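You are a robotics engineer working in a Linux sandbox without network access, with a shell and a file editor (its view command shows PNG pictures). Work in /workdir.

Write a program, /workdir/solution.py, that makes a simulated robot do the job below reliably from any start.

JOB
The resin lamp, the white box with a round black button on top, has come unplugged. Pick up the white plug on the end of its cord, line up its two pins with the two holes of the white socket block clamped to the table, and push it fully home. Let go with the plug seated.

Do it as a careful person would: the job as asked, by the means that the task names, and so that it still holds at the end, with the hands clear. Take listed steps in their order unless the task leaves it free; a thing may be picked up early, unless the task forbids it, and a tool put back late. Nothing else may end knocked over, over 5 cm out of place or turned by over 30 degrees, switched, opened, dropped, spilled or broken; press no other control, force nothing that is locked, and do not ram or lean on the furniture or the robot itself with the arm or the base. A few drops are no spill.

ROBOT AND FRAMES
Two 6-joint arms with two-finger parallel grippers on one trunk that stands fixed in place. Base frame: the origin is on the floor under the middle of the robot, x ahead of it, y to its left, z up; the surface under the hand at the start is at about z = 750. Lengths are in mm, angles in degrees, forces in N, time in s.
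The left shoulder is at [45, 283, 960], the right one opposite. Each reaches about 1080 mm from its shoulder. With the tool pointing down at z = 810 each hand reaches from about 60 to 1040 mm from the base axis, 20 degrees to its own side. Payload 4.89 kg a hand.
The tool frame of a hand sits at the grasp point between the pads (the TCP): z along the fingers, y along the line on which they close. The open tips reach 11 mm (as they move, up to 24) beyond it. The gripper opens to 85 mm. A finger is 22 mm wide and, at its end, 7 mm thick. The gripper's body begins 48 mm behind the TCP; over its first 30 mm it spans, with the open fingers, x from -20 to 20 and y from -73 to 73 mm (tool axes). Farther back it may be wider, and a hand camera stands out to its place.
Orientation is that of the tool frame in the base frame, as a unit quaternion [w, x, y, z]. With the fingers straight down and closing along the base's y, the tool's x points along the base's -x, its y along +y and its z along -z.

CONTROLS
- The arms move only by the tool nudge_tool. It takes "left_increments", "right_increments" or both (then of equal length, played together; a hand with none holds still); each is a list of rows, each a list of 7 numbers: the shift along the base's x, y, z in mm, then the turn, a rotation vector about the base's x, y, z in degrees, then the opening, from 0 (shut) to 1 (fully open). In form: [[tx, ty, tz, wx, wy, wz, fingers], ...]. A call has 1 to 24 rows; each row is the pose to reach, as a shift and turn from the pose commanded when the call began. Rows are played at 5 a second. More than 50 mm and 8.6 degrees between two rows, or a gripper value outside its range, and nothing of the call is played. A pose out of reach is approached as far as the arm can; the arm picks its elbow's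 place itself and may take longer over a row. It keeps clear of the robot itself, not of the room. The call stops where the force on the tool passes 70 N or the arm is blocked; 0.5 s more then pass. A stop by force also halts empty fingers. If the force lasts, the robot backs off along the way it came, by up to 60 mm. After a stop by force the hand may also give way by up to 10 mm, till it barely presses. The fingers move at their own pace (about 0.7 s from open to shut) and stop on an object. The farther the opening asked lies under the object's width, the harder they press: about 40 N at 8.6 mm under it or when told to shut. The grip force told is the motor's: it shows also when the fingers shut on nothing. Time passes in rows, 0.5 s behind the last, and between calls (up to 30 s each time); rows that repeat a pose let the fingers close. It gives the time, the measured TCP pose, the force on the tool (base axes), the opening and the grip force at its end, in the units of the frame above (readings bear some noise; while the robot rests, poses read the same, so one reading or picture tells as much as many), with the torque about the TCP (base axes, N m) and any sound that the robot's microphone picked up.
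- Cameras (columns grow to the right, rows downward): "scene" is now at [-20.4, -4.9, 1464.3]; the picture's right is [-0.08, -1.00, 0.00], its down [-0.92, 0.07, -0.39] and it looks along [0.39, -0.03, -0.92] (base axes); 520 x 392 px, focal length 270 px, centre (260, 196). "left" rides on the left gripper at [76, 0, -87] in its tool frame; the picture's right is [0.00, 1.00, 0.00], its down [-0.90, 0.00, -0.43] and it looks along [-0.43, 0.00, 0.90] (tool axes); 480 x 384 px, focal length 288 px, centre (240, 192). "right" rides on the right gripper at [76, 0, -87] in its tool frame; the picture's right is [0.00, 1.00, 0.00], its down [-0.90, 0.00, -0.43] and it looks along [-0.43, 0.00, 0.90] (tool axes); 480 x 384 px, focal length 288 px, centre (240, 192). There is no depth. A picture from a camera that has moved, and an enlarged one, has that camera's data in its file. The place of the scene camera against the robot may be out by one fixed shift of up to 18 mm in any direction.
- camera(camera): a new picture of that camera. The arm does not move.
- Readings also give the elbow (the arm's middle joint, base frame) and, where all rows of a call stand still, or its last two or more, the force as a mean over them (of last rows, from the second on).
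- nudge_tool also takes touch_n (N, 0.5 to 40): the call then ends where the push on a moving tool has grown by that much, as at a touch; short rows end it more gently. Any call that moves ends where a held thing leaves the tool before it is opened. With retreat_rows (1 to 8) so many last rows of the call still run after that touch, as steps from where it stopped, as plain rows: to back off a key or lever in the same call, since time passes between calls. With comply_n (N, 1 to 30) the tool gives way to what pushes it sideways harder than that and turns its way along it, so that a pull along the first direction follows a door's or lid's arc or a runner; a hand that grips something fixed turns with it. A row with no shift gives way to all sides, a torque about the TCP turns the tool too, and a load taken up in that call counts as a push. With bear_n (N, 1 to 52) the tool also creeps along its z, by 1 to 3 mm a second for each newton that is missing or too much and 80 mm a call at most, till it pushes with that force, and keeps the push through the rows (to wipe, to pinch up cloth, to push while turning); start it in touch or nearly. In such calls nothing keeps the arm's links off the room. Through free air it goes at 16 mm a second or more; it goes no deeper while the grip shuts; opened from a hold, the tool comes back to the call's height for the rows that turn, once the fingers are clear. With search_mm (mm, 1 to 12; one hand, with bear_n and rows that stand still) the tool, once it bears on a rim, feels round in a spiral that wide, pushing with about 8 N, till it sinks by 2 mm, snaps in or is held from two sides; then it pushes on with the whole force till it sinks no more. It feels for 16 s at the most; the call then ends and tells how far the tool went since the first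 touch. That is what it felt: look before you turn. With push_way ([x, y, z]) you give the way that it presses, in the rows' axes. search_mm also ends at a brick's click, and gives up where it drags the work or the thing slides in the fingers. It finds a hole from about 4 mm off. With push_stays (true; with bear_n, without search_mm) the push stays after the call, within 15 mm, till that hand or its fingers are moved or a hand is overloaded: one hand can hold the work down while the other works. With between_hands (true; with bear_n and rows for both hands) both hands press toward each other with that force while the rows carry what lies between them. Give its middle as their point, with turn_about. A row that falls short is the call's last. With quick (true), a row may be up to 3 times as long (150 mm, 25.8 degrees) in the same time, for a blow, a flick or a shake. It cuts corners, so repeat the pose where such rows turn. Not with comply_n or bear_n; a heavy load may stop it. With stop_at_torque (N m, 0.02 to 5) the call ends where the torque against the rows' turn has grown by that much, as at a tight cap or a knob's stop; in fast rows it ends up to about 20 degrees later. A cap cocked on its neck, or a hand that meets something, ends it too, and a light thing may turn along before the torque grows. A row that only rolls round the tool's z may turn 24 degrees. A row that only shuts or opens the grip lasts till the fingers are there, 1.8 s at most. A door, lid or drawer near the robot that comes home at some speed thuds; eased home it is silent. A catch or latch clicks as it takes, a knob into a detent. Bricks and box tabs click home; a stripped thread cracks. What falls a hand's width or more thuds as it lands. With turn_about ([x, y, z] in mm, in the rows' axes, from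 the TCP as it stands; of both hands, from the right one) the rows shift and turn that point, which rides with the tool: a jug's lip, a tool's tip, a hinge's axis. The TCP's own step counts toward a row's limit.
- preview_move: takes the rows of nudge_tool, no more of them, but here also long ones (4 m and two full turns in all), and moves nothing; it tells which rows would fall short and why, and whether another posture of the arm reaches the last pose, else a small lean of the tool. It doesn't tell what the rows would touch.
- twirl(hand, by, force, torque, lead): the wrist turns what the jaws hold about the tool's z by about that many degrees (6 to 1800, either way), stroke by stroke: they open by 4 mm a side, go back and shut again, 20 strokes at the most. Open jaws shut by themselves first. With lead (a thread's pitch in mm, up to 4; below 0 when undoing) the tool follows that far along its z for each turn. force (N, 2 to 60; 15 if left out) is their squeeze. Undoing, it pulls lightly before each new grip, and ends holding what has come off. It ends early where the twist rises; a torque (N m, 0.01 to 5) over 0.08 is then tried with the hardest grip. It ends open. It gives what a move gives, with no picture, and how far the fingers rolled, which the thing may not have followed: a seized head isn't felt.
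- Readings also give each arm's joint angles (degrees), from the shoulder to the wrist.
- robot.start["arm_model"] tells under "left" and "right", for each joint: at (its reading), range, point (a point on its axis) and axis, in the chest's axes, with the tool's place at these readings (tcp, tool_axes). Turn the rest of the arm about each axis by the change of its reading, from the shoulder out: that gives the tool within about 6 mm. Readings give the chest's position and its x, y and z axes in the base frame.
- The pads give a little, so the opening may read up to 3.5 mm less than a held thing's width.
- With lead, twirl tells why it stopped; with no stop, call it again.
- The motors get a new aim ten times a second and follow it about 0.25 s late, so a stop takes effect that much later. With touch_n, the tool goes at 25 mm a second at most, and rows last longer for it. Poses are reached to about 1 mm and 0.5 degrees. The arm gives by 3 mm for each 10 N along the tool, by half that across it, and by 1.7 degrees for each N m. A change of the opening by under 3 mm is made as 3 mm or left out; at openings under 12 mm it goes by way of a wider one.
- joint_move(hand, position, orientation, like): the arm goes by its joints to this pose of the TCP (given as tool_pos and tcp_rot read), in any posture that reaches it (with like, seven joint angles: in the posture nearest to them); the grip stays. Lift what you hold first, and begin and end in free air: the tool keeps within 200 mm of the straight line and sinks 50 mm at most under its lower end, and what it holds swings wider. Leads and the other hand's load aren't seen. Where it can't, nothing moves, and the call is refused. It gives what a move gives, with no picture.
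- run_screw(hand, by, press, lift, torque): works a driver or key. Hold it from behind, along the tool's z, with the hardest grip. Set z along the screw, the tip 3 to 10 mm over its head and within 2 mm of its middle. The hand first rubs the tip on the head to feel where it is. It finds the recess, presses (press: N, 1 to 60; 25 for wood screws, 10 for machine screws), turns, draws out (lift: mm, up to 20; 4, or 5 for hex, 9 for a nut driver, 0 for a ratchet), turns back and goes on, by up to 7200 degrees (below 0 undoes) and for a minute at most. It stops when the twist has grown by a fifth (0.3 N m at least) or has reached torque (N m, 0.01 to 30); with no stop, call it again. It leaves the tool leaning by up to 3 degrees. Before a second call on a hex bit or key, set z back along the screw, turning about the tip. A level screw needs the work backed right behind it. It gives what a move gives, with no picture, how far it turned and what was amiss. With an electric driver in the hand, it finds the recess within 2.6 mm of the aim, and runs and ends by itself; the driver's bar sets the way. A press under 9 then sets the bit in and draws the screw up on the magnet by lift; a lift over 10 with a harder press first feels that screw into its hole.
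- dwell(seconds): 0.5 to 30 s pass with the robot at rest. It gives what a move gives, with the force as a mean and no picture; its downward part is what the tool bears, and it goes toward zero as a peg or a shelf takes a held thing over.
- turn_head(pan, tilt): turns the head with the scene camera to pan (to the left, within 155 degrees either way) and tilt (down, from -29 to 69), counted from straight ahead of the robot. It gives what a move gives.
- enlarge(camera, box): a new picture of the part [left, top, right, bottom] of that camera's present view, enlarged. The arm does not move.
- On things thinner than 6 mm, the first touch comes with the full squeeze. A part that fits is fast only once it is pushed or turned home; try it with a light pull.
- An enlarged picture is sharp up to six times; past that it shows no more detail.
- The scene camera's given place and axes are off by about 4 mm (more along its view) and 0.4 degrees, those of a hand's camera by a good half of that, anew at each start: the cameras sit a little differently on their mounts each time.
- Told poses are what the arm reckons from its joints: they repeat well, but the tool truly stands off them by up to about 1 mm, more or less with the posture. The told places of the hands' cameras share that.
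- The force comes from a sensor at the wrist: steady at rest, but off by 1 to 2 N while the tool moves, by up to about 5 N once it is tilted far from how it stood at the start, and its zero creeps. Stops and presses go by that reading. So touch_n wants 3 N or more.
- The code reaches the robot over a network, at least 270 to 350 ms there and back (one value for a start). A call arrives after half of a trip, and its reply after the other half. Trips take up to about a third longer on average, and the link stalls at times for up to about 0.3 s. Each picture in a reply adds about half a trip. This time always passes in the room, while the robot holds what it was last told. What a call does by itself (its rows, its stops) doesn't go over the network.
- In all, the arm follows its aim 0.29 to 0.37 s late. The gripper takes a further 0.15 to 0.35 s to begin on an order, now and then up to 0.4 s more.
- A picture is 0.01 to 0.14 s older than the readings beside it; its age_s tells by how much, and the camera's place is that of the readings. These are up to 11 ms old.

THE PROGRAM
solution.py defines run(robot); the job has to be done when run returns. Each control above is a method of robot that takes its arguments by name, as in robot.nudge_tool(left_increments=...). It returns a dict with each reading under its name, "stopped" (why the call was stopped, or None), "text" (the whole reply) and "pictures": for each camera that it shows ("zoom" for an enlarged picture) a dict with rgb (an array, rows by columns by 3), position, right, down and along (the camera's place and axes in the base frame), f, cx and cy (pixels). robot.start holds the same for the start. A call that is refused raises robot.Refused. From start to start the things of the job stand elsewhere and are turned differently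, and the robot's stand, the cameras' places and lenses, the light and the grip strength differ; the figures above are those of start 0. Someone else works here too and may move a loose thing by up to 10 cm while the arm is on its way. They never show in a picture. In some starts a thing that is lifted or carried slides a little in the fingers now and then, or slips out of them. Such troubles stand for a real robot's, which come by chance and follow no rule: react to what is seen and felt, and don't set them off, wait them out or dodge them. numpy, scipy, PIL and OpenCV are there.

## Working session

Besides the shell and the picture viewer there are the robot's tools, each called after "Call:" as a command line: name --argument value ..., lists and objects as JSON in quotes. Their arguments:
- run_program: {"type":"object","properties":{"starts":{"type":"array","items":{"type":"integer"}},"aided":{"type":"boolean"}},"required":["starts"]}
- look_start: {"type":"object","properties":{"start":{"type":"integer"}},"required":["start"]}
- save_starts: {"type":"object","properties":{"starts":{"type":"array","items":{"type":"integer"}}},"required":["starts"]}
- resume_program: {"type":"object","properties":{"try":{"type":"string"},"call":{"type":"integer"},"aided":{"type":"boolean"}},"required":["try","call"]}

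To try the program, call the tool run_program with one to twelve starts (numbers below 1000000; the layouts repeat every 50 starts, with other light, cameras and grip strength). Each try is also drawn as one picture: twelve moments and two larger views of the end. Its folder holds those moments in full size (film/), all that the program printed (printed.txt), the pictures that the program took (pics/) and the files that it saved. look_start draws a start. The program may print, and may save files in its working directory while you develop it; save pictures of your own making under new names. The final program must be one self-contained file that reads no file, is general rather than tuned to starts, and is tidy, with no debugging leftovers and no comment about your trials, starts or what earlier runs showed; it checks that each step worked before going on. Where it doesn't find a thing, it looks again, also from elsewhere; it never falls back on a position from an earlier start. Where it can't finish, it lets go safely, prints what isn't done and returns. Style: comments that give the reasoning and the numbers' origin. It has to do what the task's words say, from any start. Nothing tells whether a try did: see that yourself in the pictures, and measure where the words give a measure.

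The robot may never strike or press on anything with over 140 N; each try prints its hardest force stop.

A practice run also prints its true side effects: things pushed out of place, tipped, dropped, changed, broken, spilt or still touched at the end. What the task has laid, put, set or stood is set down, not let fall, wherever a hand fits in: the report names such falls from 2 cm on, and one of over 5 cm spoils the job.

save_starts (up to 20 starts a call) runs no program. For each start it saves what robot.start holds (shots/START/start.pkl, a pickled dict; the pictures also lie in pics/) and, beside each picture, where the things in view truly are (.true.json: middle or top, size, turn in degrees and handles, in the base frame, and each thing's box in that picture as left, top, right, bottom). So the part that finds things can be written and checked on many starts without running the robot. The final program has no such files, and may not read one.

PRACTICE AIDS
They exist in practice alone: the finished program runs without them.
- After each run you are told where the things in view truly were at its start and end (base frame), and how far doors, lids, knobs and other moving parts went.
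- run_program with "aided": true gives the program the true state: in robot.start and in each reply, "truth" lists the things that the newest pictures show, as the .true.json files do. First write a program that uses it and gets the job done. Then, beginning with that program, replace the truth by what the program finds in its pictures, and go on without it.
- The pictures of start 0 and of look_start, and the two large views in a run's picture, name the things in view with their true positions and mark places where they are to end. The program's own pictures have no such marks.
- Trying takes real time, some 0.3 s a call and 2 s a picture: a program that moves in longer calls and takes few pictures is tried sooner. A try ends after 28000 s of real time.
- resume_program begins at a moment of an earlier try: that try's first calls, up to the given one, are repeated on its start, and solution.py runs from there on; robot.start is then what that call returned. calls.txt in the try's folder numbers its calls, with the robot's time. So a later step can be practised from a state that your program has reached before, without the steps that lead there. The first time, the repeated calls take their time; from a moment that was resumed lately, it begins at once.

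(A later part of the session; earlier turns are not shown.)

```bash
cd /workdir && sed -n 1,480p solution.py
```

```text
"""Plug the resin lamp's plug into the socket block.

The left hand finds the socket and the plug, picks the plug up, carries it low
over the table and pushes it home. The right hand is a second pair of eyes: it
looks at the plug and the holes from the side. Places are found by fitting the
things' outlines to the edges in the pictures. Each step is checked by sight or
feel; after a slip or a snag the job starts over with a new look for the plug.
Lengths are in mm, angles in degrees, forces in N.
"""
import functools
import heapq
import itertools
from collections import namedtuple

import cv2
import numpy as np
from scipy import ndimage
from scipy.spatial import KDTree
from scipy.spatial.transform import Rotation

X, Y, Z = np.eye(3)
TABLE_Z = 750.0                      # from the task sheet

# The plug, measured in close-ups. Its frame lies in the middle of the body:
# x along the line of the pins, the cord leaves at -y, the pins point to -z.
BODY = np.array([18.0, 20.0, 12.0])  # half sizes
ROUNDING = 6.2
SLEEVE_RADIUS = 5.4                  # the strain relief round the cord
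CORD_END = np.array([0.0, -34.0, 2.0])
PIN_X, PIN_RADIUS, PIN_LENGTH = 9.5, 2.4, 19.0

# The socket, measured likewise. Its frame lies between the holes, on the face:
# y along the holes, x toward the block's short end, which faces the table.
RING_RADIUS = 24.85
HOLE_RADIUS = 2.72                   # as it shows: from 2.55 in a blurred picture to 2.9 in a sharp one
FACE_HEIGHT = 43.0
SOCKET_BOXES = (((-41, -41, -43), (41, 41, 0)),      # face plate
                ((-65, -49, -43), (45, 49, -9)))     # block under it

DOWN = np.diag([-1.0, 1.0, -1.0])    # fingers down, closing along the base's y


# ---------------------------------------------------------------- geometry

def turn(vector):
    """Rotation matrix (or matrices) of a rotation vector in degrees."""
    return Rotation.from_rotvec(vector, degrees=True).as_matrix()


def turn_vector(matrix):
    return Rotation.from_matrix(matrix).as_rotvec(degrees=True)


def unit(vectors):
    return vectors / np.maximum(np.linalg.norm(vectors, axis=-1, keepdims=True), 1e-9)


def heading(vector):
    return np.degrees(np.arctan2(vector[1], vector[0]))


def uprighting(direction):
    """The shortest turn, as a rotation vector, that makes a direction point straight up."""
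    return unit(np.cross(direction, Z)) * np.degrees(np.arccos(np.clip(direction[2], -1, 1)))


def wrap(angle):
    return (angle + 180) % 360 - 180


def grid(*axes):
    """All combinations of the axes' values, one to a row."""
    return np.stack(np.meshgrid(*axes, indexing="ij"), -1).reshape(-1, len(axes)).astype(float)


def circle(radius, count):
    angle = np.linspace(0, 2 * np.pi, count, endpoint=False)
    return radius * np.stack([np.cos(angle), np.sin(angle), 0 * angle], 1)


def box_points(low, high, step):
    """Points on the surface of a box, no farther apart than step."""
    points = grid(*[np.linspace(a, b, int(np.ceil((b - a) / step)) + 1) for a, b in zip(low, high)])
    return points[(np.isclose(points, low) | np.isclose(points, high)).any(1)]


class Pose(namedtuple("Pose", "p R")):
    """A frame: its place p and the matrix R of its axes."""

    def __call__(self, points):
        return np.asarray(points) @ self.R.T + self.p

    def __matmul__(self, other):
        return Pose(self(other.p), self.R @ other.R)

    def inverse(self):
        return Pose(-self.p @ self.R, self.R.T)

    def moved(self, shift, rotation=(0, 0, 0)):
        """Shifted, and turned about its own origin; both in the parent's axes."""
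        return Pose(self.p + shift, turn(rotation) @ self.R)

    def gap(self, other):
        """Distance and angle to another pose."""
        return np.linalg.norm(self.p - other.p), np.linalg.norm(turn_vector(self.R @ other.R.T))


def plug_parts():
    """The convex parts of the plug (body, sleeve, two pins) as clouds of corner points."""
    up, round_ = grid(*[np.linspace(0, np.pi / 2, 5)] * 2).T
    corner = np.stack([np.cos(round_) * np.cos(up), np.sin(round_) * np.cos(up), np.sin(up)], 1)
    body = np.concatenate([sign * (BODY - ROUNDING + ROUNDING * corner)
                           for sign in grid(*[(-1, 1)] * 3)])
    rim = circle(SLEEVE_RADIUS, 20)[:, [0, 2, 1]] + CORD_END
    pin = np.concatenate([circle(radius, 12) - (BODY[2] + length) * Z for radius, length in
                          ((PIN_RADIUS, 0), (PIN_RADIUS, PIN_LENGTH - 2.5), (1.2, PIN_LENGTH))])
    return (np.unique(body.round(3), axis=0), np.concatenate([rim, rim * [1, 0, 1] - BODY * Y]),
            (pin - PIN_X * X, pin + PIN_X * X))


BODY_POINTS, SLEEVE_POINTS, PINS = plug_parts()
PIN_MIDDLE = -(BODY[2] + PIN_LENGTH) * Z      # midway between the two tips
PLUG_POINTS = np.concatenate([box_points(-BODY, BODY, 6), SLEEVE_POINTS[::2], *PINS])
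PLUG_BOX = PLUG_POINTS.min(0), PLUG_POINTS.max(0)


# ---------------------------------------------------------------- pictures

class View:
    """One picture with its camera.

    mount is the camera's deviation from its told place, in its own axes (three
    shifts, three angles). Views of one camera share the array, so that a fit
    which improves it improves them all.
    """

    def __init__(self, picture, mount):
        self.rgb = picture["rgb"]
        axes = np.stack([picture[name] for name in ("right", "down", "along")], 1)
        self.told = Pose(np.array(picture["position"], float), Rotation.from_matrix(axes).as_matrix())
        self.mount = mount
        self.f = picture["f"]
        self.centre = np.array([picture["cx"], picture["cy"]]) - 0.5    # of pixel middles
        self.size = np.array(self.rgb.shape[1::-1])
        # On a log scale an edge is as strong in shadow as in light; the 25 keeps black from being all grain.
        self.log = cv2.GaussianBlur(np.log(self.rgb.astype(np.float32) + 25), (0, 0), 0.9)
        self.grain = float(np.median(np.linalg.norm(self.log[:, 2:] - self.log[:, :-2], axis=2)))
        self.unhidden = np.ones(self.rgb.shape[:2], np.uint8)

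    @property
    def camera(self):
        return self.told @ Pose(self.mount[:3], turn(self.mount[3:]))

    def project(self, points):
        camera = self.camera
        seen = (points - camera.p) @ camera.R
        return self.centre + self.f * seen[..., :2] / np.maximum(seen[..., 2:], 1.0)

    def scale(self, points):
        """Pixels per mm at these points."""
        camera = self.camera
        return self.f / ((points - camera.p) @ camera.R[:, 2])

    def hide(self, frame, boxes):
        """Disregard the pixels that these boxes, grown by 1.5 mm, cover."""
        for low, high in np.array(boxes, float):
            corners = self.project(frame(grid(*zip(low - 1.5, high + 1.5))))
            cv2.fillConvexPoly(self.unhidden, cv2.convexHull(corners.astype(np.int32)), 0)
        return self

    def shows(self, pixels, margin=0):
        inside = np.clip(pixels, margin, self.size - 1 - margin)
        column, row = np.moveaxis(inside.astype(int), -1, 0)
        return (inside == pixels).all(-1) & (self.unhidden[row, column] > 0)

    def plan(self, image, centre, reach, step):
        """The image as seen from above on a level square; rows along x, columns along y."""
        line = np.arange(-reach, reach + step / 2, step)
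        points = (grid(line, line, (0,)) + centre).reshape(len(line), len(line), 3)
        pixels = self.project(points)
        return sample(image, pixels), self.shows(pixels), points


def sample(image, pixels):
    return cv2.remap(image, pixels.astype(np.float32), None, cv2.INTER_LINEAR,
                     borderMode=cv2.BORDER_REPLICATE)


def disc_mean(image, inner, outer):
    """Mean of the image over a ring (radii in pixels) round each pixel."""
    line = np.arange(-int(outer), int(outer) + 1)
    radius = np.hypot(*np.meshgrid(line, line))
    kernel = ((radius >= inner) & (radius <= outer)).astype(np.float32)
    return cv2.filter2D(image.astype(np.float32), -1, kernel / kernel.sum(), borderType=cv2.BORDER_REPLICATE)


def peaks(score, spacing, count):
    """Indices of the highest local maxima, best first."""
    found = np.argwhere((score == ndimage.maximum_filter(score, spacing)) & (score > 0))
    return [tuple(i) for i in found[np.argsort(-score[tuple(found.T)])][:count]]


def whiteness(view):
    """0 on the brown table, which fills most of a picture, 1 on white plastic: twice as bright in blue."""
    blue = view.log[..., 2]
    return np.clip((blue - np.percentile(blue, 45)) / 0.7, 0, 1).astype(np.float32)


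def nearest_edges(view, pixels, normals, reach, line):
    """Search along each normal for an edge (or, with line, for a thin dark line).

    Returns its offset in pixels and a weight from 0 (only grain) to 1.
    """
    steps = np.arange(-reach - 2, reach + 3.0)
    across = normals[:, ::-1] * [1, -1]
    profile = sum(sample(view.log, (pixels + k * across)[:, None] + steps[:, None] * normals[:, None])
                  for k in (-2, 0, 2)) / 3
    if line:
        grey = ndimage.gaussian_filter1d(profile.sum(2), 1.2, axis=1)
        strength = 3 * np.maximum(grey[:, 2:] + grey[:, :-2] - 2 * grey[:, 1:-1], 0)
    else:
        strength = np.linalg.norm(profile[:, 2:] - profile[:, :-2], axis=2)
    before, here, after = strength[:, :-2], strength[:, 1:-1], strength[:, 2:]
    steps = steps[2:-2]
    floor = 3 * view.grain
    # Strength saturates, so that a faint edge nearby can beat a glaring one far off.
    merit = here / (here + floor) * ((here >= before) & (here >= after))
    best = np.argmax(merit * np.exp(-0.5 * (steps / reach) ** 2), axis=1)
    before, here, after, merit = (a[np.arange(len(best)), best] for a in (before, here, after, merit))
    fraction = np.clip(0.5 * (before - after) / (before - 2 * here + after - 1e-9), -0.5, 0.5)
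    return steps[best] + fraction, np.clip((merit - 0.2) / 0.4, 0, 1)


FREE = [5, 5, 5, 15, 15, 15]         # spread of a pose that the pictures alone decide
FIXED = [0.01] * 6                   # spread of a pose that is not to change
MOUNT_SPREAD = [2, 2, 3.5, 0.25, 0.25, 0.25]     # of a hand's camera, from the task sheet
# Nearly all of a true outline lies on edges; chance edges cover about half of a false one.
SURE_SUPPORT, GOOD_SUPPORT, POOR_SUPPORT = 0.85, 0.68, 0.55

# Points of a model that should lie on edges, with their normals in the picture.
Outline = namedtuple("Outline", "points normals line")


def outline_of(view, pose, cloud, spacing):
    """Evenly spaced points on the silhouette of a convex part, and that polygon."""
    pixels = view.project(pose(cloud))
    hull = cv2.convexHull(pixels.astype(np.float32), returnPoints=False)[:, 0]
    ring = np.append(hull, hull[0])
    sides = np.diff(pixels[ring], axis=0)
    length = np.append(0, np.cumsum(np.linalg.norm(sides, axis=1)))
    at = np.arange(0.5 * spacing, length[-1], spacing)
    points = np.stack([np.interp(at, length, column) for column in cloud[ring].T], 1)
    normals = unit(sides[np.searchsorted(length, at) - 1])[:, ::-1] * [1, -1]
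    return Outline(points, normals, False), pixels[hull]


def visible_part(view, pose, outline, covers=()):
    """The outline less what the picture doesn't show and what lies within 3 pixels of the covering polygons."""
    pixels = view.project(pose(outline.points))
    keep = view.shows(pixels, 4)
    for polygon in covers:
        inward = unit(np.roll(polygon, -1, 0) - polygon)[:, ::-1] * [-1, 1]
        keep &= (pixels @ inward.T - (polygon * inward).sum(1)).min(1) < -3
    return Outline(outline.points[keep], outline.normals[keep], outline.line)


def fit(outlines_of, pose, views, reaches, pose_spread, mount_spread=None):
    """Move a model until its outlines lie on the pictures' edges.

    reaches (mm) say how far each round searches. pose_spread is what is known
    beforehand (standard deviations of three shifts and three angles); with
    mount_spread the views' common camera mount is fitted too. Returns the pose
    and its support: the share of the outline that lies on edges.
    """
    mount = views[0].mount
    first_pose, first_mount = pose, mount.copy()
    known = 1 / np.concatenate([pose_spread, () if mount_spread is None else mount_spread]) ** 2

    def changed(change):
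        if mount_spread is not None:
            mount[:] = first_mount + change[6:]
        return first_pose.moved(change[:3], change[3:6])

    change, support = np.zeros(len(known)), 0.0
    for reach in reaches:
        pose = changed(change)
        matches = []
        for view in views:
            scale = view.scale(pose.p)
            for outline in outlines_of(view, pose):
                if len(outline.points):
                    pixels = view.project(pose(outline.points))
                    offset, weight = nearest_edges(view, pixels, outline.normals,
                                                   max(2, round(reach * scale)), outline.line)
                    matches.append((view, outline, pixels + offset[:, None] * outline.normals, scale, weight))
        if not matches:
            return pose, 0.0

        def misses(change):
            pose = changed(change)
            return np.concatenate([((view.project(pose(outline.points)) - edge) * outline.normals).sum(1) / scale
                                   for view, outline, edge, scale, _ in matches])

        weight = np.concatenate([match[-1] for match in matches])
        miss = misses(change)
        slope = np.stack([(misses(change + 0.01 * e) - miss) / 0.01 for e in np.eye(len(change))], 1)
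        step = np.zeros(len(change))
        for width in (1, 0.5, 0.35, 0.25, 0.25):
            # Stray edges lose their say as the width shrinks. A true edge counts as good
            # to 0.3 mm: it is sharper than that, but neighbours share their errors.
            say = weight / (1 + ((miss + slope @ step) / (width * reach)) ** 2) ** 2 / 0.3 ** 2
            step = -np.linalg.solve(slope.T @ (slope * say[:, None]) + np.diag(known),
                                    slope.T @ (say * miss) + known * change)
        change = change + step
        support = float(np.mean(weight * (np.abs(miss + slope @ step) < 0.35)))
    return changed(change), support


def best_of(fits):
    return max(fits, key=lambda found: found[1])


# ---------------------------------------------------------------- the socket

def socket_outlines(view, pose):
    """The printed ring and the rims of the two holes."""
    found = []
    for points, line in ((circle(RING_RADIUS, 72), True),
                         (circle(HOLE_RADIUS, 16) + PIN_X * Y, False),
                         (circle(HOLE_RADIUS, 16) - PIN_X * Y, False)):
        pixels = view.project(pose(points))
        normals = unit(np.roll(pixels, -1, 0) - np.roll(pixels, 1, 0))[:, ::-1] * [1, -1]
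        found.append(visible_part(view, pose, Outline(points, normals, line)))
    return found


def fit_mount(views, socket, pose_spread):
    """Fit the mount of the views' camera on the socket; returns the socket's pose and its support."""
    mount, fits = views[0].mount, []
    first_mount = mount.copy()
    # A camera may sit farther off than the search for edges reaches. So a mount
    # that is still unknown is also tried 7 mm to each side of the told place.
    sides = (0,) if mount.any() else (0, -7, 7)
    for shift in grid(sides, sides):
        mount[:] = first_mount + np.pad(shift, (0, 4))
        # A finer last round would cling to one side of holes that show smaller than they are.
        pose, support = fit(socket_outlines, socket, views, (5, 4, 2.5, 1.5, 1.2, 1.2), pose_spread, MOUNT_SPREAD)
        fits.append((pose, support, mount.copy()))
        if support > SURE_SUPPORT:
            break
    pose, support, mount[:] = best_of(fits)
    return pose, support


def socket_candidates(view):
    """White patches of the block's size in a wide picture, likeliest first."""
    step = 4.0
    white, shown, points = view.plan(whiteness(view), [500, 0, TABLE_Z + FACE_HEIGHT], 700, step)
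    white = white * shown
    # The face reaches 41 mm from its middle, the block 65.
    score = disc_mean(white, 0, 40 / step) - disc_mean(white, 70 / step, 90 / step)
    return [points[i] for i in peaks(score, 15, 6) if score[i] > 0.25]


def find_face(view, guess, reach):
    """The socket's pose to about a millimetre from one close picture, or None."""
    step = 0.5
    grey, shown, points = view.plan(view.log.mean(2), guess, reach + 70, step)
    # How much darker each pixel is than its surroundings, for features up to 9 mm wide.
    dark = cv2.morphologyEx(grey, cv2.MORPH_BLACKHAT, np.ones((19, 19), np.uint8)) * shown
    thin = np.minimum(cv2.morphologyEx(grey, cv2.MORPH_BLACKHAT, np.ones((7, 7), np.uint8)) * shown, 0.08)
    r = RING_RADIUS / step
    ring = disc_mean(thin, r - 1.5, r + 1.5) - np.maximum(disc_mean(thin, r + 4, r + 8),
                                                         disc_mean(thin, r - 8, r - 4))
    ring *= np.linalg.norm(points - guess, axis=2) <= reach
    hole = disc_mean(dark, 0, 2 / step)
    angles = np.arange(0, 180.0, 2)
    around = circle(PIN_X / step, 2 * len(angles))[:, :2]
    best, best_score = None, 0.0
    for index in peaks(ring, 9, 4):
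        darkness = ndimage.map_coordinates(hole, (index + around).T, order=1).reshape(2, -1)
        # The ring is a faint line, a hole nearly black. One hole is enough, as the cord may lie over the other.
        k = np.argmax(darkness.sum(0))
        score = ring[index] * darkness[:, k].sum()
        if ring[index] > 0.008 and darkness[:, k].max() > 0.4 and score > best_score:
            best, best_score = Pose(points[index], turn((angles[k] - 90) * Z)), score
    return best


def short_end_forward(face, views):
    """The socket's pose with x toward the block's short end: the long end is white 55 mm out."""
    strip = grid(np.linspace(50, 60, 4), np.linspace(-40, 40, 17), (-9,))
    poses = face, face.moved(np.zeros(3), 180 * Z)
    return min(poses, key=lambda pose: sum(sample(whiteness(view), view.project(pose(strip))[None]).mean()
                                           for view in views))


def box_distance(points, low, high):
    """Distance of each point from a box; below zero inside."""
    outside = np.maximum(low - points, points - high)
    return np.linalg.norm(np.maximum(outside, 0), axis=-1) + np.minimum(outside.max(-1), 0)


def clearance(socket, points):
    """Distance of each point from the table and the socket block."""
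    local = socket.inverse()(points)
    return np.min([local[..., 2] + FACE_HEIGHT] + [box_distance(local, *box) for box in SOCKET_BOXES], 0)


# ---------------------------------------------------------------- the plug

EDGE_DIRECTIONS = 12                 # 15 degrees apart, as are the turns of the rough search


def plug_outlines(view, pose, parts=(BODY_POINTS, SLEEVE_POINTS)):
    """The silhouettes of the plug's parts, less where they overlap."""
    found = [outline_of(view, pose, cloud, 1.5 * view.scale(pose.p)) for cloud in parts]
    return [visible_part(view, pose, outline, [polygon for other, polygon in found if other is not outline])
            for outline, _ in found]


def body_outline(view, pose):
    return plug_outlines(view, pose, [BODY_POINTS])


def whole_outlines(view, pose):
    """Sleeve, body and pins. Pins that point toward the camera show against the body too."""
    found = plug_outlines(view, pose, [SLEEVE_POINTS, BODY_POINTS, *PINS])
    if pose.inverse()(view.camera.p)[2] < -BODY[2]:
        found[2:] = plug_outlines(view, pose, PINS)
    return found


def held_outlines(view, pose):
    """Body and pins only: a finger may hide the sleeve."""
    return whole_outlines(view, pose)[1:]


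def plug_candidates(view, socket):
    """White lumps of the plug's size in a wide picture from above, likeliest first."""
    step, reach = 3.0, 420.0         # the cord, about 300 mm long, starts 180 mm from the socket
    white, shown, points = view.hide(socket, SOCKET_BOXES).plan(whiteness(view), socket.p - 15 * Z, reach, step)
    white = white * shown
    # The body is 17 mm in radius and has table round it at twice that. Only the darker
    # half of those surroundings counts, since the lamp may be close by.
    radius = np.hypot(*np.mgrid[-12:13, -12:13]) * step
    around = ndimage.percentile_filter(white, 55, footprint=np.abs(radius - 34) < step / 2)
    score = disc_mean(white, 0, 17 / step) - around - 0.5 * disc_mean(white, 28 / step, 40 / step)
    score[np.linalg.norm(points - socket.p, axis=2) > reach] = 0
    return [points[i] for i in peaks(score, 19, 8) if score[i] > 0.1]


def edge_maps(view, pixel):
    """For each edge direction, a map (one cell to pixel pixels) of how clear an edge lies nearby."""
    gx, gy = (cv2.Sobel(view.log, cv2.CV_32F, *order) / 4 for order in ((1, 0), (0, 1)))
    size = tuple((view.size / pixel).astype(int))
    spread = cv2.getStructuringElement(cv2.MORPH_ELLIPSE, (2 * int(pixel) + 1,) * 2)
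    maps = []
    for cos, sin, _ in circle(1, 2 * EDGE_DIRECTIONS)[:EDGE_DIRECTIONS]:
        across = np.linalg.norm(cos * gx + sin * gy, axis=2)
        along = np.linalg.norm(cos * gy - sin * gx, axis=2)
        strength = np.maximum(across - 2 * along - 2 * view.grain, 0).astype(np.float32)
        clear = cv2.dilate(strength / (strength + 12 * view.grain), spread)
        small = cv2.GaussianBlur(cv2.resize(clear, size, interpolation=cv2.INTER_AREA), (0, 0), 1.0)
        maps.append(np.pad(small, 1))
    return np.array(maps)


def body_edges(view, centre, turns):
    """For each of many turns of the body: points on the six straight edges of its silhouette.

    Returns their pixels relative to the centre's, their direction's number and their weight.
    """
    eye = (view.camera.p - centre) @ turns
    inner, along = BODY - ROUNDING, np.linspace(-0.9, 0.9, 4)
    points = []
    for axis, side in itertools.product(np.eye(3), (-1, 1)):
        touch = 0
        for _ in range(3):           # where the plane through the eye touches the rounded edge
            normal = side * unit(np.cross(axis, eye - touch))
```

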